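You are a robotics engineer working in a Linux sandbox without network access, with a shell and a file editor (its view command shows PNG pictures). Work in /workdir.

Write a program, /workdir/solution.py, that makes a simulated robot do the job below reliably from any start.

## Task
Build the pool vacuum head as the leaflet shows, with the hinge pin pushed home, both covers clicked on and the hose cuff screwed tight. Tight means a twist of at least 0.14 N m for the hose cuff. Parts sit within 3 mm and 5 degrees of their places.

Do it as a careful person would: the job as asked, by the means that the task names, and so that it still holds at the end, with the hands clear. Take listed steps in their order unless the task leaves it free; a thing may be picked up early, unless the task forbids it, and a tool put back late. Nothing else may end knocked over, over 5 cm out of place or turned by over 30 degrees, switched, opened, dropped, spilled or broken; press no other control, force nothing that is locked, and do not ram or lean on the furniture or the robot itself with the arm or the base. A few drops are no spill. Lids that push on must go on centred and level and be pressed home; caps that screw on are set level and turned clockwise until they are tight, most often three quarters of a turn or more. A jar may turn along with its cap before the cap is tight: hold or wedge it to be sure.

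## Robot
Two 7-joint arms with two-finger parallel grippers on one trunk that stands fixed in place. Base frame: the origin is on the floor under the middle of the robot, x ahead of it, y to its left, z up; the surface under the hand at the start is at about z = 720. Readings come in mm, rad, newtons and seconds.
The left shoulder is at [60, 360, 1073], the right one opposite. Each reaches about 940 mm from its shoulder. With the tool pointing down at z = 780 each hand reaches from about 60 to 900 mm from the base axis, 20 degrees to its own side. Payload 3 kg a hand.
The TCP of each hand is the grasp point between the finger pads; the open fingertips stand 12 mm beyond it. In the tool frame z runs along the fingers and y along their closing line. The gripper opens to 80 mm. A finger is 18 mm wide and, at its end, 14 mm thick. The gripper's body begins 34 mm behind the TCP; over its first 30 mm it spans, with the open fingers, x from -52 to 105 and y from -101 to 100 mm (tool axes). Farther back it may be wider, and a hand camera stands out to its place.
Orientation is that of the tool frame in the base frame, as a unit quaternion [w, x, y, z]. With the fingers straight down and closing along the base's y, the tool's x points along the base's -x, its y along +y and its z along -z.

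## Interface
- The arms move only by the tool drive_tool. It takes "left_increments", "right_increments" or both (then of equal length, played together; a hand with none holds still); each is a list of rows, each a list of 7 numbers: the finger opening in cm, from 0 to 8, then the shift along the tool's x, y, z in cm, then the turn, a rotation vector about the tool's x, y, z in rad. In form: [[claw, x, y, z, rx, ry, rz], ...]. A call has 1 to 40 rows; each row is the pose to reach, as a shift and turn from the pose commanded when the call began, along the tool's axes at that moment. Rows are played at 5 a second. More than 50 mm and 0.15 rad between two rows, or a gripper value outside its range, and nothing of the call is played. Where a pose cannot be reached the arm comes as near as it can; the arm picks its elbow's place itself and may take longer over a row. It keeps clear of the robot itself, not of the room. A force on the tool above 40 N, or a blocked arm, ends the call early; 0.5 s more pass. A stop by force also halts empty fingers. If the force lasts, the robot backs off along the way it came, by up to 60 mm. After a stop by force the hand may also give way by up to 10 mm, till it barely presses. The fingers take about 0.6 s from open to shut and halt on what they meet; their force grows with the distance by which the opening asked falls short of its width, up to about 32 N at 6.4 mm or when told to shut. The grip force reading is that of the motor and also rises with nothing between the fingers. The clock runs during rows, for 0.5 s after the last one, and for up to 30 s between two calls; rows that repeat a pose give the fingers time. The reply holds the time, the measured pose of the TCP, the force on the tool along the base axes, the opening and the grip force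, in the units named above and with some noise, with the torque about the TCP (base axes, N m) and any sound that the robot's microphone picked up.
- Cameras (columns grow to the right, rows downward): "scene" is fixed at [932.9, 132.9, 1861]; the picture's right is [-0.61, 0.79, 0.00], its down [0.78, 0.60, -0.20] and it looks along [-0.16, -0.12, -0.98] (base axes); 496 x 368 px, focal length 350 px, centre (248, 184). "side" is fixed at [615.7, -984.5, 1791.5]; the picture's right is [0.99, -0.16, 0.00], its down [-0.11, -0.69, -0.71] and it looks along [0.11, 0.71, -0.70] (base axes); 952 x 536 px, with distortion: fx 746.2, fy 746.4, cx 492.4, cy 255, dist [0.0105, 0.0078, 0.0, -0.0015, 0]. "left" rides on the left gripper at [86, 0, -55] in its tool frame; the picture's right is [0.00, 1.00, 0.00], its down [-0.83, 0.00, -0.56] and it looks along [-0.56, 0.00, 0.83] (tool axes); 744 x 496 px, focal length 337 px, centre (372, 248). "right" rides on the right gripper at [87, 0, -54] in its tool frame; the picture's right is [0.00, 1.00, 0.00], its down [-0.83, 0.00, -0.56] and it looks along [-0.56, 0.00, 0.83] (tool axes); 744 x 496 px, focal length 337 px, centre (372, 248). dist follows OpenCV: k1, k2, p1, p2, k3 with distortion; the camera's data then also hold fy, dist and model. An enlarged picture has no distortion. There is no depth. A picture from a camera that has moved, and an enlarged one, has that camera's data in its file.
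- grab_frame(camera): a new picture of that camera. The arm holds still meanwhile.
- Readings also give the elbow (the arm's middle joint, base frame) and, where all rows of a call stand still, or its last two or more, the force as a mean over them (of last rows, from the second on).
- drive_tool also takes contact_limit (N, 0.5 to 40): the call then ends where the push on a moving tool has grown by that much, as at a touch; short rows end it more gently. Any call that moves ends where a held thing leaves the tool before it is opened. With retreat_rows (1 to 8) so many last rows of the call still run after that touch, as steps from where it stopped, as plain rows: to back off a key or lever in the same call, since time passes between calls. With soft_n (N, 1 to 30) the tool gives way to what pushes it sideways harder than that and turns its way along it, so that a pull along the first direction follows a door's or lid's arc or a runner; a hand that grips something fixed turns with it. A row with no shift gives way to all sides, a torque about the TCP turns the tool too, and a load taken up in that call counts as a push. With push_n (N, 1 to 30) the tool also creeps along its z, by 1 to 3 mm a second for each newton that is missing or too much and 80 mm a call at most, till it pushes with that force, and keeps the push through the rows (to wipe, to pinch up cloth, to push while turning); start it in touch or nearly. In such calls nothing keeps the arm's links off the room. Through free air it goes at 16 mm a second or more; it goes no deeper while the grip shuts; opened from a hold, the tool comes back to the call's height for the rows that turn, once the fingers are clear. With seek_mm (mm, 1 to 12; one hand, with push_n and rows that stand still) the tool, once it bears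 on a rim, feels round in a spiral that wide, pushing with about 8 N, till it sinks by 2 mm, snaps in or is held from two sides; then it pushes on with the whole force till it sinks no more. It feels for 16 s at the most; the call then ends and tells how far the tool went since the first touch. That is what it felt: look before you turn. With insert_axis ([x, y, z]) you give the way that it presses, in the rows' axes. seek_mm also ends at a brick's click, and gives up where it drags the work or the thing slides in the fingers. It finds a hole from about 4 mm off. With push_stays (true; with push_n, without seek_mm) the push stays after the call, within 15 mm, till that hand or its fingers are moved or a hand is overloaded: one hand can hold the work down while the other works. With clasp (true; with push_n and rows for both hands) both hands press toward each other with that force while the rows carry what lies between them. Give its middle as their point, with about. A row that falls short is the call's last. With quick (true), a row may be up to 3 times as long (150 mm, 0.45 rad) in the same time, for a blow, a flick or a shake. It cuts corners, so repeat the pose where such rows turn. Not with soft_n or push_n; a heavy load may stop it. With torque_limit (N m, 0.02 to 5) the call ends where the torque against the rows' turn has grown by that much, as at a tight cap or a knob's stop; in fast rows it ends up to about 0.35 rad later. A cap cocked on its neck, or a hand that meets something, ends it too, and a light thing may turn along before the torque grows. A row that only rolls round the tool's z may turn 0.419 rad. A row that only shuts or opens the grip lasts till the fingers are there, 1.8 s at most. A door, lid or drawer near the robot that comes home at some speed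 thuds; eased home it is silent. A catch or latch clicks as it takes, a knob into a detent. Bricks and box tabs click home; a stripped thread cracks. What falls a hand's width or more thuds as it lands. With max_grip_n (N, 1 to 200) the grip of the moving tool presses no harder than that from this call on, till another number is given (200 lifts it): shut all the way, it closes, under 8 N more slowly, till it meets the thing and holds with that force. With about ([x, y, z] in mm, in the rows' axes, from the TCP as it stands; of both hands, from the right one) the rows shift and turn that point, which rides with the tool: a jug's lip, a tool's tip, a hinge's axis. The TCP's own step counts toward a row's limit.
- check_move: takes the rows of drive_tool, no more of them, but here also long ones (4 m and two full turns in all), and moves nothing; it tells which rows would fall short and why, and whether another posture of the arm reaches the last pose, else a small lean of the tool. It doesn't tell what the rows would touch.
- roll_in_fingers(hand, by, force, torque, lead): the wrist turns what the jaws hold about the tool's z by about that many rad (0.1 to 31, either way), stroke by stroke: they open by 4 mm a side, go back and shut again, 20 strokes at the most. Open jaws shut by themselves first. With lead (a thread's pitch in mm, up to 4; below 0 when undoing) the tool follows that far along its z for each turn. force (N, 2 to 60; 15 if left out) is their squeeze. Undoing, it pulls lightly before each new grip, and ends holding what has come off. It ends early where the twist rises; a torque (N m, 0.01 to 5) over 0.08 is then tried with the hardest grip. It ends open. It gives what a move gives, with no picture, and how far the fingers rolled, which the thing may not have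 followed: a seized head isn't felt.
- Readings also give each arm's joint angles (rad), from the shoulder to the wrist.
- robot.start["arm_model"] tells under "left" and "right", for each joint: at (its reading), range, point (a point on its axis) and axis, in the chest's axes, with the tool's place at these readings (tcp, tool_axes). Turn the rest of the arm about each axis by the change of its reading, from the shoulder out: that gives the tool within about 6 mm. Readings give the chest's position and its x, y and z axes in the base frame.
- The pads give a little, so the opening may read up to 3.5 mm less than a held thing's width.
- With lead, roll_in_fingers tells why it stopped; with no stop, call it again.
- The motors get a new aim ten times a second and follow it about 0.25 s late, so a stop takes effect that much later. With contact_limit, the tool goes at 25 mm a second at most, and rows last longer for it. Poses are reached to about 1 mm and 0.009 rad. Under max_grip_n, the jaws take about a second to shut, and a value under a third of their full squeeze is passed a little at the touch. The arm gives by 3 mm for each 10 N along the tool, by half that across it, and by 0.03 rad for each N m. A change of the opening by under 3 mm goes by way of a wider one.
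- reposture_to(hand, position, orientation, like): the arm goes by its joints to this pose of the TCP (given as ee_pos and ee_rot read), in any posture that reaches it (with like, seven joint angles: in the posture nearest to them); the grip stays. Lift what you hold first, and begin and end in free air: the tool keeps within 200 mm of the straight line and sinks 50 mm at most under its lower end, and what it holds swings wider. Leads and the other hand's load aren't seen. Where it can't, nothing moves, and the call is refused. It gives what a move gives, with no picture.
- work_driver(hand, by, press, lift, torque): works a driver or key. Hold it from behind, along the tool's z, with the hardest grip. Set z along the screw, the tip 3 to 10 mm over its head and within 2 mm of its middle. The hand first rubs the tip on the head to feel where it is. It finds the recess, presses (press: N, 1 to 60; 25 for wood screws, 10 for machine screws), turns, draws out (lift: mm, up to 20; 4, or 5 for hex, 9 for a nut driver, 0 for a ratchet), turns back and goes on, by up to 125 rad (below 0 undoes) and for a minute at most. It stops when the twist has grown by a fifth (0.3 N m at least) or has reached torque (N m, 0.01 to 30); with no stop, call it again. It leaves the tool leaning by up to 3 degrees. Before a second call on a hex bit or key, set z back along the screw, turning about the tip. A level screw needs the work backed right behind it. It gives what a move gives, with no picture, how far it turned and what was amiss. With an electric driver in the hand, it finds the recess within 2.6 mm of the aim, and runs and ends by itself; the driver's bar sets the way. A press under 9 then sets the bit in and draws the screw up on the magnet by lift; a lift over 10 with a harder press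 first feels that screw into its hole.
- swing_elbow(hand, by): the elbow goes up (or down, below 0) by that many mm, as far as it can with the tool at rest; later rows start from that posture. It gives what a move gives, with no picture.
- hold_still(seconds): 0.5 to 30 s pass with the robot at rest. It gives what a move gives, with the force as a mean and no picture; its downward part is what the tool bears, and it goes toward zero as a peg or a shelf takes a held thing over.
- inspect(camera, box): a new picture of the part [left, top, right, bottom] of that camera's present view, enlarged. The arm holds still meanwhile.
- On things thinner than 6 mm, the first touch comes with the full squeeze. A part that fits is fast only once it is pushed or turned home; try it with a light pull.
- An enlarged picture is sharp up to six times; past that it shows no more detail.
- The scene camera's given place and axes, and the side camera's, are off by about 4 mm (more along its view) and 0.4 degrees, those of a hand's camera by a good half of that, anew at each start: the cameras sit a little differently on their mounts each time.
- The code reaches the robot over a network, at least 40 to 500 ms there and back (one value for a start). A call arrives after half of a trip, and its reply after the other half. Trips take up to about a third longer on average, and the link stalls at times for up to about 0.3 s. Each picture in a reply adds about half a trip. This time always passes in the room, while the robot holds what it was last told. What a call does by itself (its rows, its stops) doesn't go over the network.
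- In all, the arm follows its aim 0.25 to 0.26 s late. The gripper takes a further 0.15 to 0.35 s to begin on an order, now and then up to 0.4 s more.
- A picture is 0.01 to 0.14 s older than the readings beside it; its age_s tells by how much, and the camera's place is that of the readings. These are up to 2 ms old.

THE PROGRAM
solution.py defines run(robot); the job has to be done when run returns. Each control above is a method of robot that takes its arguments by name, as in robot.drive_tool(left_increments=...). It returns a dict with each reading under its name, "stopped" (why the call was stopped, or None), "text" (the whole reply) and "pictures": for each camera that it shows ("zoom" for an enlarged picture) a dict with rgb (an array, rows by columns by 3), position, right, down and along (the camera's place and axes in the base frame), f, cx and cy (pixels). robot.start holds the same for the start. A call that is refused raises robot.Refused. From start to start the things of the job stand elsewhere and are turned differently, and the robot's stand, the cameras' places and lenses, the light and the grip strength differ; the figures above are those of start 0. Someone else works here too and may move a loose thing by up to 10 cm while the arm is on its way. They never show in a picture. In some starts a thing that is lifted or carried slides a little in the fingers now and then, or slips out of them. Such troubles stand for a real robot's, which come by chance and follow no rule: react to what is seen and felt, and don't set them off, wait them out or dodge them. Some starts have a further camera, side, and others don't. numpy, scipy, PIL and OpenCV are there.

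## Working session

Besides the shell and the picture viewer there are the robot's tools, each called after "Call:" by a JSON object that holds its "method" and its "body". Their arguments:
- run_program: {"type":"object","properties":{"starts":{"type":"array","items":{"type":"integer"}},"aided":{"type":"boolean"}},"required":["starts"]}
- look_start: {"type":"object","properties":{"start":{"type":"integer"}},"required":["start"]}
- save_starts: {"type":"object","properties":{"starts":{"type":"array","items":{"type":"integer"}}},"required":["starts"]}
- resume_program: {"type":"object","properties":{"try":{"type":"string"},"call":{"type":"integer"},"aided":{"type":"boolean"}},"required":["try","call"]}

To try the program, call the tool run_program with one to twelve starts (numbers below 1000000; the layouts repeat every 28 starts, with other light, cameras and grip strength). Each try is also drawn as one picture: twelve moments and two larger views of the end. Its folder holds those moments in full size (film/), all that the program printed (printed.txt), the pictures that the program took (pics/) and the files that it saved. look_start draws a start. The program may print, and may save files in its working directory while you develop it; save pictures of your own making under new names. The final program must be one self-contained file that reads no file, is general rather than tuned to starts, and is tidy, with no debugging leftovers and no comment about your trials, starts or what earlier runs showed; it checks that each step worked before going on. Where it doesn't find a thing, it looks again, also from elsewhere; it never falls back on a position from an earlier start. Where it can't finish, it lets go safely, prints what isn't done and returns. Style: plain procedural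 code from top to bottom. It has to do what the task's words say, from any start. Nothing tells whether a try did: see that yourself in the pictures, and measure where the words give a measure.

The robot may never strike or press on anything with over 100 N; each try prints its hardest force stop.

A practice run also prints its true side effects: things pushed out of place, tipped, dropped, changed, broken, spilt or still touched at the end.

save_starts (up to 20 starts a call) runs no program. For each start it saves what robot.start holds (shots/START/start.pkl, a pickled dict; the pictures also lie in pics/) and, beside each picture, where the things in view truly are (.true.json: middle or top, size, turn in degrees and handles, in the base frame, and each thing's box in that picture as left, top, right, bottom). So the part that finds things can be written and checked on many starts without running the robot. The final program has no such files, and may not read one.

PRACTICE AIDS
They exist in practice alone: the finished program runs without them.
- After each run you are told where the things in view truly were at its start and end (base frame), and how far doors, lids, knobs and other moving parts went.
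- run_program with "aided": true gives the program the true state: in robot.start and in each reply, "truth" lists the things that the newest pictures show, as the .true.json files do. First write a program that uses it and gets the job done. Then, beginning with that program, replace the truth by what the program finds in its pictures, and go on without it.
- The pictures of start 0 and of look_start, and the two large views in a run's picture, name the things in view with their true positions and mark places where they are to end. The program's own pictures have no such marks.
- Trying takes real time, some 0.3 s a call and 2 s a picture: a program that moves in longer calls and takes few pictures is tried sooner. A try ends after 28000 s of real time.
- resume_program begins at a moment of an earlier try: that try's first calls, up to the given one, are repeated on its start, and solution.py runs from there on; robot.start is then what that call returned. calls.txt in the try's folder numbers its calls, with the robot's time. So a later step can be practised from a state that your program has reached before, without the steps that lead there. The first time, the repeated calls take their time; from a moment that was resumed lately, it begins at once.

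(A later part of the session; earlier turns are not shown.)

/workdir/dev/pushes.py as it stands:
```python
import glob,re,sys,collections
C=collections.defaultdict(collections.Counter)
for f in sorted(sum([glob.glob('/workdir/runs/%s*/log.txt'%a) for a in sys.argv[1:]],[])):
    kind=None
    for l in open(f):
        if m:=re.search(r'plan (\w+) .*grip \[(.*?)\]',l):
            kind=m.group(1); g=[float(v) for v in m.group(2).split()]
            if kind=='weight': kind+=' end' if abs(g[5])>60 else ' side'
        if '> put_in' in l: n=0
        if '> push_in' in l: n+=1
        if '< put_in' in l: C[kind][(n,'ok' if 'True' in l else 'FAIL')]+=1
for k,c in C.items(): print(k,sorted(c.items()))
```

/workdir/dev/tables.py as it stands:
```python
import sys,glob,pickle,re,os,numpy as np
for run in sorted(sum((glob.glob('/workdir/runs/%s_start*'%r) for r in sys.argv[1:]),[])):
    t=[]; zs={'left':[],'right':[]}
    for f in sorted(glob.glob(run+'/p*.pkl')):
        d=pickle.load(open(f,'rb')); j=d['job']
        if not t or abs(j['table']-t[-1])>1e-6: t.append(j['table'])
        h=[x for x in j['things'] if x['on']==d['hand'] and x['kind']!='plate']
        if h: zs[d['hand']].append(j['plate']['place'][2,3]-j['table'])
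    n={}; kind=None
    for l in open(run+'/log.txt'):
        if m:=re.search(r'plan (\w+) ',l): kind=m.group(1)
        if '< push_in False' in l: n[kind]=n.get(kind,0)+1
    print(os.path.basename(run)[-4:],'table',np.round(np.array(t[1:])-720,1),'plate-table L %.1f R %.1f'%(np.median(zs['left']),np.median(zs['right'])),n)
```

Call:
{"method": "run_program", "body": {"starts": [2075,2076,2077,2078,2079,2080,2081,2082,2083,2084,2085,2086]}}

```text
start 2075: the program ran to its end; ended at 1141 s after 476 calls; force stops 0; side effects: none; picture: runs/043_start2075/film.png
truly, at the start (base frame, mm): vacuum head plate middle [741.0, 26.0, 749.0], turned -89.0 degrees; pole handle middle [648.0, -188.0, 733.0], turned -66.0 degrees; hinge pin middle [604.0, -304.0, 730.0], turned -64.0 degrees; vacuum head wheel middle [847.0, -189.0, 748.0], turned -96.0 degrees; ballast weight middle [619.0, 473.0, 728.0], turned -109.0 degrees; vacuum head wheel middle [841.0, -248.0, 748.0], turned -96.0 degrees; ballast weight middle [646.0, 359.0, 728.0], turned -96.0 degrees; vacuum head wheel middle [833.0, -308.0, 748.0], turned -96.0 degrees; ballast weight middle [670.0, 306.0, 728.0], turned -82.0 degrees; vacuum head wheel middle [830.0, -368.0, 748.0], turned -96.0 degrees; ballast weight middle [682.0, 238.0, 728.0], turned -66.0 degrees; wheel cover middle [892.0, 448.0, 730.0], turned -72.0 degrees; wheel cover middle [823.0, 292.0, 730.0], turned -85.0 degrees; hose cuff middle [719.0, -334.0, 748.0], turned -66.0 degrees; wheel rest middle [837.0, -278.0, 725.0], turned -96.0 degrees; slotted lateral middle [761.0, -552.0, 734.0], turned -87.0 degrees
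truly, at the end (base frame, mm): vacuum head plate middle [657.0, -8.0, 749.0], turned -92.0 degrees; pole handle middle [715.0, -10.0, 766.0], turned -91.0 degrees; hinge pin middle [656.0, -23.0, 765.0], turned -92.0 degrees; vacuum head wheel middle [598.0, -106.0, 743.0], turned -92.0 degrees; ballast weight middle [652.0, -138.0, 742.0], turned -92.0 degrees; vacuum head wheel middle [605.0, 93.0, 743.0], turned -92.0 degrees; ballast weight middle [659.0, 61.0, 742.0], turned -92.0 degrees; vacuum head wheel middle [708.0, -110.0, 743.0], turned -91.0 degrees; ballast weight middle [661.0, 124.0, 742.0], turned -92.0 degrees; vacuum head wheel middle [715.0, 90.0, 743.0], turned -92.0 degrees; ballast weight middle [655.0, -77.0, 742.0], turned -92.0 degrees; wheel cover middle [660.0, 92.0, 763.0], turned -92.0 degrees; wheel cover middle [653.0, -108.0, 763.0], turned -92.0 degrees; hose cuff middle [605.0, -6.0, 778.0], turned 142.0 degrees; slotted lateral middle [761.0, -552.0, 734.0], turned -87.0 degrees; slotted lateral middle [751.0, -618.0, 734.0], turned -92.0 degrees
pictures 147 calls 476 real 1391 failed fits 1 {'drops': 0, 'surveys': 2, 'inspects': 6, 'installs': 18, 'aside': 0, 'pushes': 16, 'giveup': 0, 'short': 1, 'repost': 4, 'tumbled': 1}

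start 2076: the program ran to its end; ended at 839 s after 426 calls; force stops 0; side effects: none; picture: runs/043_start2076/film.png
truly, at the start (base frame, mm): vacuum head plate middle [738.0, 51.0, 749.0], turned -86.0 degrees; pole handle middle [680.0, -199.0, 733.0], turned -82.0 degrees; hinge pin middle [630.0, -290.0, 730.0], turned -58.0 degrees; vacuum head wheel middle [829.0, -201.0, 748.0], turned -82.0 degrees; ballast weight middle [650.0, 482.0, 728.0], turned -74.0 degrees; vacuum head wheel middle [838.0, -260.0, 748.0], turned -82.0 degrees; ballast weight middle [643.0, 396.0, 728.0], turned -115.0 degrees; vacuum head wheel middle [844.0, -320.0, 748.0], turned -82.0 degrees; ballast weight middle [648.0, 313.0, 728.0], turned -77.0 degrees; vacuum head wheel middle [855.0, -379.0, 748.0], turned -82.0 degrees; ballast weight middle [681.0, 243.0, 728.0], turned -102.0 degrees; wheel cover middle [871.0, 454.0, 730.0], turned -110.0 degrees; wheel cover middle [829.0, 290.0, 730.0], turned -90.0 degrees; hose cuff middle [707.0, -320.0, 748.0], turned -111.0 degrees; wheel rest middle [841.0, -290.0, 725.0], turned -82.0 degrees; slotted lateral middle [761.0, -552.0, 734.0], turned -87.0 degrees
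truly, at the end (base frame, mm): vacuum head plate middle [662.0, -8.0, 749.0], turned -90.0 degrees; pole handle middle [721.0, -8.0, 766.0], turned -90.0 degrees; hinge pin middle [662.0, -23.0, 765.0], turned -91.0 degrees; vacuum head wheel middle [608.0, 92.0, 743.0], turned -90.0 degrees; ballast weight middle [662.0, 123.0, 742.0], turned -91.0 degrees; vacuum head wheel middle [717.0, -109.0, 743.0], turned -91.0 degrees; ballast weight middle [661.0, -139.0, 742.0], turned -91.0 degrees; vacuum head wheel middle [717.0, 91.0, 743.0], turned -90.0 degrees; ballast weight middle [662.0, -78.0, 742.0], turned -90.0 degrees; vacuum head wheel middle [606.0, -108.0, 743.0], turned -90.0 degrees; ballast weight middle [662.0, 60.0, 742.0], turned -91.0 degrees; wheel cover middle [663.0, 92.0, 763.0], turned -90.0 degrees; wheel cover middle [661.0, -108.0, 763.0], turned -90.0 degrees; hose cuff middle [610.0, -8.0, 778.0], turned 98.0 degrees; slotted lateral middle [761.0, -552.0, 734.0], turned -87.0 degrees; slotted lateral middle [751.0, -618.0, 734.0], turned -92.0 degrees
pictures 131 calls 426 real 1209 failed fits 0 {'drops': 0, 'surveys': 1, 'inspects': 4, 'installs': 16, 'aside': 0, 'pushes': 17, 'giveup': 0, 'short': 0, 'repost': 3, 'tumbled': 0}

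start 2077: the program ran to its end; ended at 885 s after 423 calls; force stops 0; side effects: none; picture: runs/043_start2077/film.png
truly, at the start (base frame, mm): vacuum head plate middle [747.0, 54.0, 749.0], turned -84.0 degrees; pole handle middle [705.0, -187.0, 733.0], turned -107.0 degrees; hinge pin middle [605.0, -180.0, 730.0], turned -94.0 degrees; vacuum head wheel middle [827.0, -167.0, 748.0], turned -88.0 degrees; ballast weight middle [616.0, 475.0, 728.0], turned -73.0 degrees; vacuum head wheel middle [830.0, -227.0, 748.0], turned -88.0 degrees; ballast weight middle [632.0, 420.0, 728.0], turned -89.0 degrees; vacuum head wheel middle [830.0, -287.0, 748.0], turned -88.0 degrees; ballast weight middle [651.0, 367.0, 728.0], turned -77.0 degrees; vacuum head wheel middle [834.0, -347.0, 748.0], turned -88.0 degrees; ballast weight middle [634.0, 299.0, 728.0], turned -101.0 degrees; wheel cover middle [822.0, 430.0, 730.0], turned -67.0 degrees; wheel cover middle [802.0, 285.0, 730.0], turned -85.0 degrees; hose cuff middle [727.0, -296.0, 748.0], turned -104.0 degrees; wheel rest middle [830.0, -257.0, 725.0], turned -88.0 degrees; slotted lateral middle [761.0, -552.0, 734.0], turned -87.0 degrees
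truly, at the end (base frame, mm): vacuum head plate middle [656.0, -7.0, 749.0], turned -90.0 degrees; pole handle middle [715.0, -7.0, 766.0], turned -89.0 degrees; hinge pin middle [657.0, -22.0, 765.0], turned -90.0 degrees; vacuum head wheel middle [602.0, -108.0, 743.0], turned -90.0 degrees; ballast weight middle [656.0, 125.0, 742.0], turned -90.0 degrees; vacuum head wheel middle [601.0, 92.0, 743.0], turned -90.0 degrees; ballast weight middle [656.0, 62.0, 742.0], turned -90.0 degrees; vacuum head wheel middle [712.0, -108.0, 743.0], turned -90.0 degrees; ballast weight middle [657.0, -76.0, 742.0], turned -90.0 degrees; vacuum head wheel middle [711.0, 93.0, 743.0], turned -90.0 degrees; ballast weight middle [657.0, -138.0, 742.0], turned -90.0 degrees; wheel cover middle [656.0, 93.0, 763.0], turned -90.0 degrees; wheel cover middle [656.0, -107.0, 763.0], turned -90.0 degrees; hose cuff middle [604.0, -7.0, 778.0], turned 106.0 degrees; slotted lateral middle [761.0, -552.0, 734.0], turned -87.0 degrees; slotted lateral middle [751.0, -618.0, 734.0], turned -92.0 degrees
pictures 130 calls 423 real 1217 failed fits 0 {'drops': 0, 'surveys': 1, 'inspects': 5, 'installs': 16, 'aside': 0, 'pushes': 15, 'giveup': 0, 'short': 1, 'repost': 2, 'tumbled': 0}

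start 2078: the program ran to its end; ended at 855 s after 422 calls; force stops 0; side effects: none; picture: runs/043_start2078/film.png
truly, at the start (base frame, mm): vacuum head plate middle [741.0, 59.0, 749.0], turned -81.0 degrees; pole handle middle [648.0, -169.0, 733.0], turned -67.0 degrees; hinge pin middle [602.0, -309.0, 730.0], turned -65.0 degrees; vacuum head wheel middle [930.0, -213.0, 748.0], turned -114.0 degrees; ballast weight middle [649.0, 430.0, 728.0], turned -75.0 degrees; vacuum head wheel middle [906.0, -268.0, 748.0], turned -114.0 degrees; ballast weight middle [629.0, 384.0, 728.0], turned -80.0 degrees; vacuum head wheel middle [880.0, -322.0, 748.0], turned -114.0 degrees; ballast weight middle [626.0, 326.0, 728.0], turned -94.0 degrees; vacuum head wheel middle [858.0, -378.0, 748.0], turned -114.0 degrees; ballast weight middle [611.0, 279.0, 728.0], turned -90.0 degrees; wheel cover middle [811.0, 455.0, 730.0], turned -103.0 degrees; wheel cover middle [807.0, 296.0, 730.0], turned -90.0 degrees; hose cuff middle [694.0, -256.0, 748.0], turned -106.0 degrees; wheel rest middle [893.0, -295.0, 725.0], turned -114.0 degrees; slotted lateral middle [761.0, -552.0, 734.0], turned -87.0 degrees
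truly, at the end (base frame, mm): vacuum head plate middle [662.0, -8.0, 749.0], turned -90.0 degrees; pole handle middle [721.0, -8.0, 766.0], turned -89.0 degrees; hinge pin middle [662.0, -23.0, 766.0], turned -91.0 degrees; vacuum head wheel middle [607.0, -109.0, 743.0], turned 90.0 degrees; ballast weight middle [662.0, -78.0, 742.0], turned -90.0 degrees; vacuum head wheel middle [607.0, 91.0, 743.0], turned -90.0 degrees; ballast weight middle [662.0, 61.0, 742.0], turned -90.0 degrees; vacuum head wheel middle [717.0, -108.0, 743.0], turned -90.0 degrees; ballast weight middle [663.0, -140.0, 742.0], turned -90.0 degrees; vacuum head wheel middle [717.0, 92.0, 743.0], turned -90.0 degrees; ballast weight middle [662.0, 123.0, 742.0], turned -90.0 degrees; wheel cover middle [662.0, -108.0, 763.0], turned -90.0 degrees; wheel cover middle [662.0, 92.0, 763.0], turned -90.0 degrees; hose cuff middle [610.0, -8.0, 778.0], turned 90.0 degrees; slotted lateral middle [761.0, -552.0, 734.0], turned -87.0 degrees; slotted lateral middle [751.0, -618.0, 734.0], turned -92.0 degrees
pictures 129 calls 422 real 1230 failed fits 2 {'drops': 2, 'surveys': 3, 'inspects': 4, 'installs': 16, 'aside': 0, 'pushes': 13, 'giveup': 2, 'short': 1, 'repost': 2, 'tumbled': 2}

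start 2079: the program ran to its end; ended at 1011 s after 459 calls; force stops 0; side effects: none; picture: runs/043_start2079/film.png
truly, at the start (base frame, mm): vacuum head plate middle [789.0, 45.0, 749.0], turned -102.0 degrees; pole handle middle [671.0, -185.0, 733.0], turned -83.0 degrees; hinge pin middle [669.0, -314.0, 730.0], turned -82.0 degrees; vacuum head wheel middle [821.0, -225.0, 748.0], turned -87.0 degrees; ballast weight middle [616.0, 428.0, 728.0], turned -102.0 degrees; vacuum head wheel middle [824.0, -285.0, 748.0], turned -87.0 degrees; ballast weight middle [650.0, 383.0, 728.0], turned -80.0 degrees; vacuum head wheel middle [825.0, -345.0, 748.0], turned -87.0 degrees; ballast weight middle [613.0, 311.0, 728.0], turned -88.0 degrees; vacuum head wheel middle [830.0, -405.0, 748.0], turned -87.0 degrees; ballast weight middle [608.0, 219.0, 728.0], turned -92.0 degrees; wheel cover middle [802.0, 460.0, 730.0], turned -105.0 degrees; wheel cover middle [803.0, 305.0, 730.0], turned -108.0 degrees; hose cuff middle [746.0, -320.0, 748.0], turned -125.0 degrees; wheel rest middle [824.0, -315.0, 725.0], turned -87.0 degrees
truly, at the end (base frame, mm): vacuum head plate middle [663.0, -7.0, 749.0], turned -92.0 degrees; pole handle middle [722.0, -9.0, 766.0], turned -92.0 degrees; hinge pin middle [663.0, -22.0, 765.0], turned -92.0 degrees; vacuum head wheel middle [605.0, -106.0, 743.0], turned -92.0 degrees; ballast weight middle [659.0, -138.0, 742.0], turned -92.0 degrees; vacuum head wheel middle [721.0, 91.0, 743.0], turned -92.0 degrees; ballast weight middle [667.0, 124.0, 742.0], turned -92.0 degrees; vacuum head wheel middle [612.0, 94.0, 743.0], turned -92.0 degrees; ballast weight middle [665.0, 61.0,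 742.0], turned -92.0 degrees; vacuum head wheel middle [715.0, -110.0, 743.0], turned -92.0 degrees; ballast weight middle [661.0, -76.0, 742.0], turned -91.0 degrees; wheel cover middle [660.0, -107.0, 763.0], turned -92.0 degrees; wheel cover middle [666.0, 93.0, 763.0], turned -92.0 degrees; hose cuff middle [611.0, -5.0, 778.0], turned 81.0 degrees; slotted lateral middle [761.0, -552.0, 734.0], turned -87.0 degrees; slotted lateral middle [751.0, -618.0, 734.0], turned -92.0 degrees
pictures 140 calls 459 real 1349 failed fits 11 {'drops': 2, 'surveys': 3, 'inspects': 3, 'installs': 18, 'aside': 1, 'pushes': 14, 'giveup': 2, 'short': 1, 'repost': 0, 'tumbled': 4}

start 2080: the program ran to its end; ended at 1149 s after 530 calls; force stops 0; side effects: none; picture: runs/043_start2080/film.png
truly, at the start (base frame, mm): vacuum head plate middle [768.0, 62.0, 749.0], turned -97.0 degrees; pole handle middle [668.0, -167.0, 733.0], turned -108.0 degrees; hinge pin middle [613.0, -274.0, 730.0], turned -69.0 degrees; vacuum head wheel middle [835.0, -205.0, 748.0], turned -92.0 degrees; ballast weight middle [663.0, 480.0, 728.0], turned -119.0 degrees; vacuum head wheel middle [833.0, -265.0, 748.0], turned -92.0 degrees; ballast weight middle [621.0, 414.0, 728.0], turned -113.0 degrees; vacuum head wheel middle [828.0, -324.0, 748.0], turned -92.0 degrees; ballast weight middle [624.0, 339.0, 728.0], turned -91.0 degrees; vacuum head wheel middle [828.0, -385.0, 748.0], turned -92.0 degrees; ballast weight middle [603.0, 199.0, 728.0], turned -100.0 degrees; wheel cover middle [838.0, 461.0, 730.0], turned -98.0 degrees; wheel cover middle [785.0, 309.0, 730.0], turned -102.0 degrees; hose cuff middle [719.0, -256.0, 748.0], turned -111.0 degrees
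truly, at the end (base frame, mm): vacuum head plate middle [664.0, -12.0, 749.0], turned -89.0 degrees; pole handle middle [723.0, -12.0, 766.0], turned -90.0 degrees; hinge pin middle [664.0, -26.0, 765.0], turned -89.0 degrees; vacuum head wheel middle [610.0, -113.0, 743.0], turned -90.0 degrees; ballast weight middle [665.0, -142.0, 742.0], turned -89.0 degrees; vacuum head wheel middle [720.0, -112.0, 743.0], turned -90.0 degrees; ballast weight middle [664.0, 57.0, 742.0], turned -89.0 degrees; vacuum head wheel middle [608.0, 87.0, 743.0], turned -89.0 degrees; ballast weight middle [663.0, 119.0, 742.0], turned -90.0 degrees; vacuum head wheel middle [719.0, 89.0, 743.0], turned -89.0 degrees; ballast weight middle [665.0, -81.0, 742.0], turned -89.0 degrees; wheel cover middle [665.0, -112.0, 763.0], turned -89.0 degrees; wheel cover middle [663.0, 88.0, 763.0], turned -90.0 degrees; hose cuff middle [612.0, -13.0, 778.0], turned 84.0 degrees; slotted lateral middle [761.0, -552.0, 734.0], turned -87.0 degrees; slotted lateral middle [751.0, -618.0, 734.0], turned -92.0 degrees
pictures 167 calls 530 real 1468 failed fits 17 {'drops': 3, 'surveys': 7, 'inspects': 7, 'installs': 19, 'aside': 0, 'pushes': 14, 'giveup': 5, 'short': 2, 'repost': 3, 'tumbled': 5}

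start 2081: the program ran to its end; ended at 959 s after 443 calls; force stops 0; side effects: none; picture: runs/043_start2081/film.png
truly, at the start (base frame, mm): vacuum head plate middle [748.0, 43.0, 749.0], turned -82.0 degrees; pole handle middle [691.0, -192.0, 733.0], turned -95.0 degrees; hinge pin middle [609.0, -297.0, 730.0], turned -67.0 degrees; vacuum head wheel middle [814.0, -224.0, 748.0], turned -69.0 degrees; ballast weight middle [667.0, 434.0, 728.0], turned -79.0 degrees; vacuum head wheel middle [835.0, -281.0, 748.0], turned -69.0 degrees; ballast weight middle [672.0, 359.0, 728.0], turned -88.0 degrees; vacuum head wheel middle [854.0, -337.0, 748.0], turned -69.0 degrees; ballast weight middle [608.0, 301.0, 728.0], turned -83.0 degrees; vacuum head wheel middle [878.0, -393.0, 748.0], turned -69.0 degrees; ballast weight middle [621.0, 233.0, 728.0], turned -95.0 degrees; wheel cover middle [860.0, 428.0, 730.0], turned -93.0 degrees; wheel cover middle [842.0, 296.0, 730.0], turned -91.0 degrees; hose cuff middle [699.0, -287.0, 748.0], turned -57.0 degrees
truly, at the end (base frame, mm): vacuum head plate middle [659.0, -12.0, 749.0], turned -88.0 degrees; pole handle middle [717.0, -10.0, 766.0], turned -88.0 degrees; hinge pin middle [659.0, -26.0, 766.0], turned -89.0 degrees; vacuum head wheel middle [710.0, 90.0, 743.0], turned -88.0 degrees; ballast weight middle [661.0, -81.0, 742.0], turned -88.0 degrees; vacuum head wheel middle [716.0, -110.0, 743.0], turned -89.0 degrees; ballast weight middle [663.0, -143.0, 742.0], turned -88.0 degrees; vacuum head wheel middle [601.0, 85.0, 743.0], turned -89.0 degrees; vacuum head wheel middle [606.0, -114.0, 743.0], turned -89.0 degrees; ballast weight middle [656.0, 58.0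, 742.0], turned -88.0 degrees; wheel cover middle [656.0, 88.0, 763.0], turned -89.0 degrees; wheel cover middle [661.0, -112.0, 763.0], turned -88.0 degrees; hose cuff middle [607.0, -14.0, 778.0], turned 53.0 degrees; slotted lateral middle [761.0, -552.0, 734.0], turned -87.0 degrees; slotted lateral middle [751.0, -618.0, 734.0], turned -92.0 degrees
pictures 134 calls 443 real 1314 failed fits 1 {'drops': 2, 'surveys': 3, 'inspects': 4, 'installs': 17, 'aside': 1, 'pushes': 13, 'giveup': 2, 'short': 0, 'repost': 3, 'tumbled': 3}

start 2082: the program ran to its end; ended at 621 s after 231 calls; force stops 0; side effects: vac cuff on the floor; picture: runs/043_start2082/film.png
truly, at the start (base frame, mm): vacuum head plate middle [792.0, 67.0, 749.0], turned -82.0 degrees; pole handle middle [687.0, -140.0, 733.0], turned -91.0 degrees; hinge pin middle [701.0, -324.0, 730.0], turned -93.0 degrees; vacuum head wheel middle [813.0, -193.0, 748.0], turned -74.0 degrees; ballast weight middle [649.0, 441.0, 728.0], turned -91.0 degrees; vacuum head wheel middle [829.0, -251.0, 748.0], turned -74.0 degrees; ballast weight middle [626.0, 378.0, 728.0], turned -73.0 degrees; vacuum head wheel middle [843.0, -309.0, 748.0], turned -74.0 degrees; ballast weight middle [613.0, 206.0, 728.0], turned -78.0 degrees; vacuum head wheel middle [862.0, -366.0, 748.0], turned -74.0 degrees; ballast weight middle [626.0, 271.0, 728.0], turned -120.0 degrees; wheel cover middle [815.0, 456.0, 730.0], turned -106.0 degrees; wheel cover middle [804.0, 309.0, 730.0], turned -97.0 degrees; hose cuff middle [667.0, -195.0, 748.0], turned -88.0 degrees; wheel rest middle [836.0, -280.0, 725.0], turned -74.0 degrees
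truly, at the end (base frame, mm): vacuum head plate middle [742.0, 70.0, 749.0], turned -103.0 degrees; pole handle middle [684.0, -146.0, 734.0], turned -102.0 degrees; hinge pin middle [701.0, -324.0, 730.0], turned -93.0 degrees; vacuum head wheel middle [813.0, -193.0, 748.0], turned -74.0 degrees; ballast weight middle [649.0, 441.0, 728.0], turned -91.0 degrees; vacuum head wheel middle [829.0, -251.0, 748.0], turned -74.0 degrees; ballast weight middle [626.0, 378.0, 728.0], turned -73.0 degrees; vacuum head wheel middle [843.0, -309.0, 748.0], turned -74.0 degrees; ballast weight middle [613.0, 206.0, 728.0], turned -78.0 degrees; vacuum head wheel middle [862.0, -366.0, 748.0], turned -74.0 degrees; ballast weight middle [626.0, 271.0, 728.0], turned -120.0 degrees; wheel cover middle [815.0, 456.0, 730.0], turned -106.0 degrees; wheel cover middle [804.0, 309.0, 730.0], turned -97.0 degrees; hose cuff middle [595.0, -278.0, 22.0], turned 32.0 degrees; slotted lateral middle [761.0, -552.0, 734.0], turned -87.0 degrees; slotted lateral middle [751.0, -618.0, 734.0], turned -92.0 degrees
Not done: cannot find the cuff. Left to do: fit a handle, fit a pin, fit a wheel, fit a wheel, fit a wheel, fit a wheel, fit a weight, fit a weight, fit a weight, fit a weight, fit a cover, fit a cover, fit a cuff, tighten the cuff.
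pictures 96 calls 231 real 960 failed fits 26 {'drops': 1, 'surveys': 4, 'inspects': 0, 'installs': 1, 'aside': 1, 'pushes': 0, 'giveup': 0, 'short': 2, 'repost': 2, 'tumbled': 21}

start 2083: the program ran to its end; ended at 994 s after 416 calls; force stops 0; side effects: none; picture: runs/043_start2083/film.png
truly, at the start (base frame, mm): vacuum head plate middle [772.0, 46.0, 749.0], turned -85.0 degrees; pole handle middle [651.0, -157.0, 733.0], turned -98.0 degrees; hinge pin middle [599.0, -253.0, 730.0], turned -86.0 degrees; vacuum head wheel middle [873.0, -199.0, 748.0], turned -97.0 degrees; ballast weight middle [653.0, 471.0, 728.0], turned -59.0 degrees; vacuum head wheel middle [866.0, -259.0, 748.0], turned -97.0 degrees; ballast weight middle [631.0, 360.0, 728.0], turned -80.0 degrees; vacuum head wheel middle [856.0, -318.0, 748.0], turned -97.0 degrees; ballast weight middle [604.0, 312.0, 728.0], turned -77.0 degrees; vacuum head wheel middle [851.0, -378.0, 748.0], turned -97.0 degrees; ballast weight middle [683.0, 280.0, 728.0], turned -132.0 degrees; wheel cover middle [810.0, 436.0, 730.0], turned -82.0 degrees; wheel cover middle [846.0, 302.0, 730.0], turned -80.0 degrees; hose cuff middle [694.0, -236.0, 748.0], turned -97.0 degrees; wheel rest middle [861.0, -289.0, 725.0], turned -97.0 degrees; slotted lateral middle [761.0, -552.0, 734.0], turned -87.0 degrees
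truly, at the end (base frame, mm): vacuum head plate middle [655.0, -12.0, 749.0], turned -91.0 degrees; pole handle middle [714.0, -13.0, 766.0], turned -91.0 degrees; hinge pin middle [655.0, -28.0, 765.0], turned -90.0 degrees; vacuum head wheel middle [602.0, 90.0, 743.0], turned -91.0 degrees; ballast weight middle [654.0, -81.0, 742.0], turned -91.0 degrees; vacuum head wheel middle [598.0, -111.0, 743.0], turned -91.0 degrees; ballast weight middle [657.0, 120.0, 742.0], turned -91.0 degrees; vacuum head wheel middle [709.0, -114.0, 743.0], turned -91.0 degrees; ballast weight middle [657.0, 57.0, 742.0], turned -92.0 degrees; vacuum head wheel middle [712.0, 87.0, 743.0], turned -91.0 degrees; ballast weight middle [653.0, -143.0, 742.0], turned -91.0 degrees; wheel cover middle [653.0, -112.0, 763.0], turned -91.0 degrees; wheel cover middle [657.0, 88.0, 763.0], turned -91.0 degrees; hose cuff middle [603.0, -11.0, 778.0], turned 97.0 degrees; slotted lateral middle [761.0, -552.0, 734.0], turned -87.0 degrees; slotted lateral middle [751.0, -618.0, 734.0], turned -92.0 degrees
pictures 131 calls 416 real 1248 failed fits 2 {'drops': 0, 'surveys': 2, 'inspects': 6, 'installs': 15, 'aside': 0, 'pushes': 13, 'giveup': 0, 'short': 1, 'repost': 2, 'tumbled': 1}

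start 2084: the program ran to its end; ended at 839 s after 428 calls; force stops 0; side effects: none; picture: runs/043_start2084/film.png
truly, at the start (base frame, mm): vacuum head plate middle [749.0, 60.0, 749.0], turned -88.0 degrees; pole handle middle [652.0, -154.0, 733.0], turned -88.0 degrees; hinge pin middle [658.0, -306.0, 730.0], turned -67.0 degrees; vacuum head wheel middle [841.0, -212.0, 748.0], turned -71.0 degrees; ballast weight middle [682.0, 470.0, 728.0], turned -92.0 degrees; vacuum head wheel middle [861.0, -268.0, 748.0], turned -71.0 degrees; ballast weight middle [647.0, 402.0, 728.0], turned -120.0 degrees; vacuum head wheel middle [879.0, -326.0, 748.0], turned -71.0 degrees; ballast weight middle [634.0, 312.0, 728.0], turned -81.0 degrees; vacuum head wheel middle [901.0, -381.0, 748.0], turned -71.0 degrees; ballast weight middle [643.0, 260.0, 728.0], turned -102.0 degrees; wheel cover middle [828.0, 450.0, 730.0], turned -96.0 degrees; wheel cover middle [846.0, 311.0, 730.0], turned -95.0 degrees; hose cuff middle [712.0, -214.0, 748.0], turned -74.0 degrees
truly, at the end (base frame, mm): vacuum head plate middle [662.0, 6.0, 749.0], turned -89.0 degrees; pole handle middle [720.0, 7.0, 766.0], turned -89.0 degrees; hinge pin middle [662.0, -9.0, 766.0], turned -88.0 degrees; vacuum head wheel middle [715.0, 106.0, 743.0], turned -89.0 degrees; ballast weight middle [660.0, 75.0, 742.0], turned -88.0 degrees; vacuum head wheel middle [718.0, -92.0, 743.0], turned -89.0 degrees; ballast weight middle [664.0, -125.0, 742.0], turned -89.0 degrees; vacuum head wheel middle [604.0, 105.0, 743.0], turned -90.0 degrees; ballast weight middle [663.0, -63.0, 742.0], turned -89.0 degrees; vacuum head wheel middle [608.0, -95.0,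 743.0], turned -89.0 degrees; ballast weight middle [659.0, 137.0, 742.0], turned -89.0 degrees; wheel cover middle [664.0, -94.0, 763.0], turned -89.0 degrees; wheel cover middle [659.0, 106.0, 763.0], turned -89.0 degrees; hose cuff middle [610.0, 5.0, 778.0], turned 122.0 degrees; slotted lateral middle [761.0, -552.0, 734.0], turned -87.0 degrees; slotted lateral middle [751.0, -618.0, 734.0], turned -92.0 degrees
pictures 133 calls 428 real 1249 failed fits 4 {'drops': 1, 'surveys': 2, 'inspects': 3, 'installs': 17, 'aside': 0, 'pushes': 16, 'giveup': 1, 'short': 1, 'repost': 0, 'tumbled': 1}

start 2085: the program ran to its end; ended at 842 s after 410 calls; force stops 0; side effects: none; picture: runs/043_start2085/film.png
truly, at the start (base frame, mm): vacuum head plate middle [794.0, 43.0, 749.0], turned -77.0 degrees; pole handle middle [719.0, -212.0, 733.0], turned -90.0 degrees; hinge pin middle [614.0, -274.0, 730.0], turned -106.0 degrees; vacuum head wheel middle [908.0, -192.0, 748.0], turned -107.0 degrees; ballast weight middle [640.0, 477.0, 728.0], turned -93.0 degrees; vacuum head wheel middle [891.0, -249.0, 748.0], turned -107.0 degrees; ballast weight middle [659.0, 363.0, 728.0], turned -87.0 degrees; vacuum head wheel middle [871.0, -306.0, 748.0], turned -107.0 degrees; ballast weight middle [679.0, 301.0, 728.0], turned -86.0 degrees; vacuum head wheel middle [856.0, -364.0, 748.0], turned -107.0 degrees; ballast weight middle [619.0, 239.0, 728.0], turned -114.0 degrees; wheel cover middle [833.0, 442.0, 730.0], turned -104.0 degrees; wheel cover middle [845.0, 302.0, 730.0], turned -90.0 degrees; hose cuff middle [740.0, -316.0, 748.0], turned -91.0 degrees; wheel rest middle [881.0, -278.0, 725.0], turned -107.0 degrees;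 slotted lateral middle [761.0, -552.0, 734.0], turned -87.0 degrees
truly, at the end (base frame, mm): vacuum head plate middle [662.0, -8.0, 749.0], turned -91.0 degrees; pole handle middle [721.0, -10.0, 766.0], turned -91.0 degrees; hinge pin middle [662.0, -23.0, 766.0], turned -91.0 degrees; vacuum head wheel middle [605.0, -108.0, 743.0], turned -91.0 degrees; ballast weight middle [659.0, -139.0, 742.0], turned -91.0 degrees; vacuum head wheel middle [608.0, 92.0, 743.0], turned -91.0 degrees; ballast weight middle [664.0, 123.0, 742.0], turned -91.0 degrees; vacuum head wheel middle [715.0, -109.0, 743.0], turned -91.0 degrees; ballast weight middle [661.0, -77.0, 742.0], turned -91.0 degrees; vacuum head wheel middle [720.0, 91.0, 743.0], turned -91.0 degrees; ballast weight middle [663.0, 60.0, 742.0], turned -91.0 degrees; wheel cover middle [664.0, 92.0, 763.0], turned -91.0 degrees; wheel cover middle [660.0, -108.0, 763.0], turned -91.0 degrees; hose cuff middle [610.0, -7.0, 778.0], turned 119.0 degrees; slotted lateral middle [761.0, -552.0, 734.0], turned -87.0 degrees; slotted lateral middle [751.0, -618.0, 734.0], turned -92.0 degrees
pictures 127 calls 410 real 1196 failed fits 5 {'drops': 0, 'surveys': 3, 'inspects': 4, 'installs': 16, 'aside': 0, 'pushes': 13, 'giveup': 1, 'short': 0, 'repost': 2, 'tumbled': 2}

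start 2086: the program ran to its end; ended at 790 s after 374 calls; force stops 0; side effects: none; picture: runs/043_start2086/film.png
truly, at the start (base frame, mm): vacuum head plate middle [801.0, 50.0, 749.0], turned -97.0 degrees; pole handle middle [692.0, -164.0, 733.0], turned -74.0 degrees; hinge pin middle [586.0, -208.0, 730.0], turned -92.0 degrees; vacuum head wheel middle [815.0, -195.0, 748.0], turned -65.0 degrees; ballast weight middle [652.0, 472.0, 728.0], turned -97.0 degrees; vacuum head wheel middle [841.0, -249.0, 748.0], turned -65.0 degrees; ballast weight middle [684.0, 379.0, 728.0], turned -83.0 degrees; vacuum head wheel middle [864.0, -304.0, 748.0], turned -65.0 degrees; ballast weight middle [622.0, 208.0, 728.0], turned -104.0 degrees; vacuum head wheel middle [892.0, -357.0, 748.0], turned -65.0 degrees; ballast weight middle [644.0, 314.0, 728.0], turned -92.0 degrees; wheel cover middle [827.0, 445.0, 730.0], turned -80.0 degrees; wheel cover middle [856.0, 308.0, 730.0], turned -92.0 degrees; hose cuff middle [709.0, -254.0, 748.0], turned -74.0 degrees; wheel rest middle [853.0, -277.0, 725.0], turned -65.0 degrees
truly, at the end (base frame, mm): vacuum head plate middle [659.0, -8.0, 749.0], turned -95.0 degrees; pole handle middle [718.0, -13.0, 766.0], turned -95.0 degrees; hinge pin middle [658.0, -22.0, 766.0], turned -95.0 degrees; vacuum head wheel middle [705.0, -113.0, 743.0], turned -95.0 degrees; ballast weight middle [647.0, -138.0, 742.0], turned -96.0 degrees; vacuum head wheel middle [724.0, 87.0, 743.0], turned -96.0 degrees; ballast weight middle [652.0, -76.0, 742.0], turned -96.0 degrees; vacuum head wheel middle [614.0, 97.0, 743.0], turned -96.0 degrees; ballast weight middle [666.0, 61.0, 742.0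], turned -95.0 degrees; vacuum head wheel middle [595.0, -103.0, 743.0], turned -95.0 degrees; ballast weight middle [672.0, 123.0, 742.0], turned -96.0 degrees; wheel cover middle [650.0, -107.0, 763.0], turned -95.0 degrees; wheel cover middle [669.0, 92.0, 763.0], turned -96.0 degrees; hose cuff middle [607.0, -3.0, 778.0], turned 130.0 degrees; slotted lateral middle [761.0, -552.0, 734.0], turned -87.0 degrees; slotted lateral middle [751.0, -618.0, 734.0], turned -92.0 degrees
pictures 112 calls 374 real 1146 failed fits 0 {'drops': 0, 'surveys': 1, 'inspects': 2, 'installs': 14, 'aside': 0, 'pushes': 14, 'giveup': 0, 'short': 2, 'repost': 2, 'tumbled': 0}
```

```bash
cd /workdir && python dev/pushes.py 043; python dev/tables.py 043; cut -c1-230 runs/043_start2082/log.txt | head -90
```

```text
handle [((0, 'FAIL'), 2), ((1, 'ok'), 11)]
pin [((1, 'ok'), 12), ((2, 'ok'), 1)]
wheel [((0, 'FAIL'), 3), ((1, 'ok'), 44)]
weight side [((0, 'FAIL'), 4), ((1, 'ok'), 33), ((2, 'ok'), 3)]
weight end [((0, 'FAIL'), 1), ((1, 'ok'), 16)]
cover [((0, 'FAIL'), 2), ((1, 'ok'), 22)]
cuff [((0, 'FAIL'), 1), ((1, 'ok'), 10), ((2, 'ok'), 1)]
2075 table [-0.4 -1.5] plate-table L 1.0 R 0.4 {}
2076 table [ 0.  -0.9] plate-table L 1.0 R 0.2 {'weight': 2}
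2077 table [-0.2 -0.8] plate-table L 0.7 R 0.3 {}
2078 table [-0.3 -0.4] plate-table L 0.3 R 0.2 {}
2079 table [-0.2 -1.3] plate-table L 1.4 R 0.1 {}
2080 table [ 0.  -0.1] plate-table L 0.5 R 0.2 {'pin': 1}
2081 table [-0.7 -0.7] plate-table L 0.3 R 0.2 {}
2082 table [-0.2  0. ] plate-table L nan R nan {}
2083 table [-0.4 -1.7] plate-table L 1.1 R 0.1 {}
2084 table [0.1 0. ] plate-table L 0.4 R 0.3 {'weight': 1}
2085 table [ 0.  -0.7] plate-table L 0.8 R 0.1 {}
2086 table [0.1 0.1] plate-table L -0.1 R -0.1 {'cuff': 1}
> survey 
  c1 t3 r 10 [450.5, -422.4, 998.2] gap 79.9 F [-0.1, -0.8, 0.2] Tz 0.02   
  c2 t4 l 6 [639.1, 260.6, 1010.0] gap 79.7 F [1.7, 0.3, 0.0] Tz 0.0   
  c4 t8 r 10 [639.9, -257.8, 1011.6] gap 79.9 F [0.1, -0.2, -1.0] Tz 0.05   
  > find_plate 
  < find_plate None
< survey lacking [] plate[790  66 754] weight[626 377 728] weight[650 440 728] handle[ 689 -139  734] cuff[ 669 -195  748] weight[626 271 728] cover[803 307 730] weight[612 206 728] wheel[ 833 -252  747] wheel[ 816 -193  747] pin[
> shift_plate 
  > grasp 
    plan plate [789.8  66.4 753.6] left cost 1.5 grip [  0.5   1.6 -49.2   0.  -10.    0. ]
    c6 t40 r 10 [450.1, -420.5, 1000.6] gap 79.9 F [-0.1, 0.4, -0.2] Tz -0.01   
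    c7 t43 l 11 [789.2, 66.7, 871.0] gap 53.8 F [0.3, 0.4, -0.4] Tz -0.02   
    p[3] plate table OK share 0.80* col 0.99 moved [ 2.9 -1.3 -0.8 -0.2  0.1 -0.1]  
    c9 t46 l 4 [793.5, 67.6, 798.4] gap 53.8 F [-0.4, 0.0, 0.2] Tz 0.0   
    p[4] plate table OK share 0.91* col 1.00 moved [ 0.   0.1 -0.3 -0.   0.  -0.1]  
    c11 t48 l 3 [793.5, 67.6, 798.5] gap 53.8 F [0.5, -0.2, 0.1] Tz 0.0   
    c12 t50 l 3 [792.2, 67.6, 767.8] gap 53.8 F [0.3, -0.1, 0.7] Tz 0.01 {'contact_limit': 5}  
    c13 t52 l 4 [792.1, 67.7, 767.6] gap 40.9 F [0.2, -1.3, -0.4] Tz -0.01   
  < grasp True
  c14 t62 l 16 [743.0, 71.7, 768.8] gap 40.9 F [-0.2, -0.4, -5.4] Tz 0.02 {'contact_limit': 12}  
  c15 t63 l 4 [742.6, 71.7, 768.9] gap 54.5 F [-0.5, -0.7, -0.5] Tz 0.01   
  c16 t65 l 6 [743.2, 71.6, 814.8] gap 54.5 F [-0.6, -1.1, -0.6] Tz -0.02   
  p[5] plate table OK share 0.92* col 0.99 moved [ 0.1 -0.7 -1.3  0.1  0.1 -0.3]  
< shift_plate True
> calibrate left
  c18 t68 l 6 [729.2, 124.1, 918.1] gap 54.5 F [-0.1, -1.0, 0.8] Tz -0.03   
  c20 t70 l 6 [678.8, 151.4, 877.8] gap 54.5 F [-0.4, 0.1, 0.2] Tz 0.03   
  c22 t74 l 16 [744.4, 102.5, 883.0] gap 54.5 F [0.8, -0.6, 0.0] Tz 0.0   
  c24 t77 l 15 [772.4, 94.0, 865.3] gap 54.5 F [0.0, -0.4, -1.0] Tz -0.02   ['left hand out of reach, approached as far as the arm can: row 9 (row 9: the arm is stretched; short by 4.0 mm and 0.087 rad)']
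  c26 t82 l 18 [755.0, 115.5, 882.7] gap 54.5 F [-0.2, -0.3, 0.6] Tz 0.0   
< calibrate (True, np.float64(0.81), np.float64(719.7796768627056), [[0.6, 0.15, -1.77, -0.1, 0.09, -0.28], [0.0, 0.0, 0.0, 0.0, 0.0, 0.0]])
> calibrate right
  c28 t92 l 17 [448.1, 420.5, 999.9] gap 54.5 F [0.0, -0.3, -0.4] Tz -0.04   
  c29 t96 r 17 [708.3, 17.1, 917.4] gap 79.9 F [-0.1, 0.2, 0.3] Tz -0.03   
  c31 t98 r 6 [660.1, -9.6, 878.5] gap 79.9 F [-0.3, 0.5, -0.2] Tz -0.03   
  c33 t102 r 16 [734.8, 21.0, 883.1] gap 79.9 F [-0.3, -1.0, 0.3] Tz -0.03   
  c35 t104 r 15 [743.4, 28.7, 875.9] gap 79.9 F [-0.4, -0.1, 0.3] Tz -0.03   ['right hand out of reach, approached as far as the arm can: row 5 (row 5: the arm is stretched; short by 7.0 mm and 0.122 rad)']
  c37 t110 r 20 [725.8, 37.8, 883.2] gap 79.9 F [0.2, 0.4, -0.8] Tz 0.05   
< calibrate (True, np.float64(0.75), np.float64(720.0404721514992), [[0.6, 0.15, -1.77, -0.1, 0.09, -0.28], [0.28, -1.75, 1.72, 0.1, -0.04, 0.26]])
> install ('handle', (0, 0, 46.2), 0, 'real 339 s')
  > make_way 
    > shift_plate 
    < shift_plate False
    > grasp 
      plan cuff [ 669.1 -195.   748. ] right cost 1.0 grip [  0.   0. -43.   0.   0.   0.]
      c39 t135 r 17 [667.8, -194.4, 868.8] gap 52.0 F [-0.2, 0.3, -0.5] Tz 0.02   
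      p[16] cuff table OK share 0.91* col 1.00 moved [-2.3  0.5  0.   0.  -0.   0. ]  
      c41 t136 r 4 [665.1, -193.2, 797.6] gap 52.0 F [0.9, 0.6, 0.4] Tz -0.03   
      p[17] cuff table OK share 0.93* col 1.00 moved [ 0.1  0.1  0.   0.  -0.   0. ]  
      c43 t138 r 3 [667.5, -194.1, 797.7] gap 52.0 F [0.2, -0.1, 0.2] Tz 0.02   
      c44 t141 r 3 [668.0, -193.5, 762.5] gap 52.0 F [-0.1, 0.1, -0.9] Tz 0.02 {'contact_limit': 5}  
      c45 t142 r 4 [668.0, -193.6, 762.5] gap 37.7 F [-0.7, -0.9, 0.2] Tz 0.01   
    < grasp True
    > set_down 
      c46 t144 r 5 [667.4, -195.2, 778.1] gap 37.7 F [-1.1, 0.3, -0.3] Tz 0.01   
      c47 t146 r 8 [660.3, -246.3, 800.2] gap 0.0 F [0.0, 0.3, -1.2] Tz 0.01  STOP  the held thing left the tool; the comma ['heard: thud']
      c48 t148 r 4 [659.9, -246.0, 800.2] gap 51.8 F [-0.5, -0.1, -0.3] Tz 0.0   
      c49 t150 r 6 [659.5, -246.3, 844.3] gap 51.8 F [-0.3, 0.6, 1.2] Tz -0.01   
    < set_down None
  < make_way None
< install None
> survey 
  c50 t152 l 10 [638.2, 258.7, 1008.8] gap 54.5 F [0.0, 1.0, 0.5] Tz -0.01   
  c52 t156 r 11 [639.1, -259.4, 1010.3] gap 51.8 F [0.5, 0.3, 0.9] Tz 0.03   
  p[18] plate table OK share 0.78* col 1.00 moved [-0.3 -0.  -0.1  0.1  0.1  0.4]  
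  p[18] weight table OK share 0.93* col 1.00 moved [-0.5  0.8 -0.   0.  -0.   0.3]  
  p[18] weight table OK share 0.97* col 1.00 moved [-1.   1.1 -0.   0.  -0.   0.1]  
  p[18] handle table OK share 0.78* col 1.00 moved [ 1.   6.4 -0.  -0.  -0.  -9.9]  
  p[18] weight table OK share 0.76* col 1.00 moved [ 0.3 -0.2 -0.   0.  -0.   0.3]  
  p[18] cover table OK share 0.88* col 1.00 moved [-0.4 -1.5 -0.  -0.  -0.   0.4]  
  p[18] weight table OK share 0.82* col 1.00 moved [ 1.1 -0.1 -0.   0.   0.   0.2]  
  p[18] wheel table FAIL share 0.00* col 0.00 moved [0. 0. 0. 0. 0. 0.]  
  p[19] wheel table OK share 0.84* col 1.00 moved [-3.2  1.4  0.  -0.   0.  -0.6]  
  p[18] wheel table OK share 0.83* col 1.00 moved [-2.4 -1.7  0.   0.   0.  -0. ]  
  p[18] pin table FAIL share 0.00* col 0.00 moved [0. 0. 0. 0. 0. 0.]  
  p[19] pin table OK share 0.75* col 0.97 moved [-2.8  1.1 -0.  -0.  -0.  -0.3]  
  p[18] wheel table FAIL share 0.00* col 0.00 moved [0. 0. 0. 0. 0. 0.]  
  p[19] wheel table OK share 0.76* col 1.00 moved [-4.   2.3 -0.   0.   0.   0.8]  
  p[18] wheel table FAIL share 0.00* col 0.00 moved [0. 0. 0. 0. 0. 0.]  
  p[19] wheel table OK share 0.76* col 1.00 moved [-3.7  1.8 -0.  -0.  -0.   1.4]  
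  p[18] cover table OK share 0.71* col 0.98 moved [ 0.9 -2.1 -0.  -0.  -0.   0.5]  
  > find_tumbled cuff [919. 208. 744.]
    c54 t162 r 10 [449.8, -421.1, 997.4] gap 51.8 F [-0.4, 0.6, 0.1] Tz 0.01   
    c55 t164 l 10 [838.1, 257.1, 913.5] gap 54.5 F [0.0, 0.1, 0.2] Tz 0.02   
    c57 t168 l 16 [846.3, 147.0, 912.9] gap 54.5 F [0.4, -0.7, -1.0] Tz 0.02   
  < find_tumbled False [20, 21] 0.29/0.38*/0.27/0.32/0.30/0.24/0.29/0.34 [ 930.6  173.2  759.5  -61.4 -107.7  -88.8]  19s
  > find_tumbled cuff [721. 172. 728.]
    c59 t179 l 24 [721.0, 173.6, 854.6] gap 54.5 F [-0.5, -0.4, -0.6] Tz 0.01   
    c60 t180 l 1 [720.9, 173.7, 855.5] gap 54.5 F [0.5, 0.4, 0.7] Tz 0.0   
    c62 t184 l 13 [719.9, 173.1, 855.4] gap 54.5 F [-0.4, 0.2, 0.5] Tz 0.01   
numpy/_core/fromnumeric.py:3860: RuntimeWarning: Mean of empty slice.
  return _methods._mean(a, axis=axis, dtype=dtype,
numpy/_core/_methods.py:144: RuntimeWarning: invalid value encountered in scalar divide
  ret = ret.dtype.type(ret / rcount)
```

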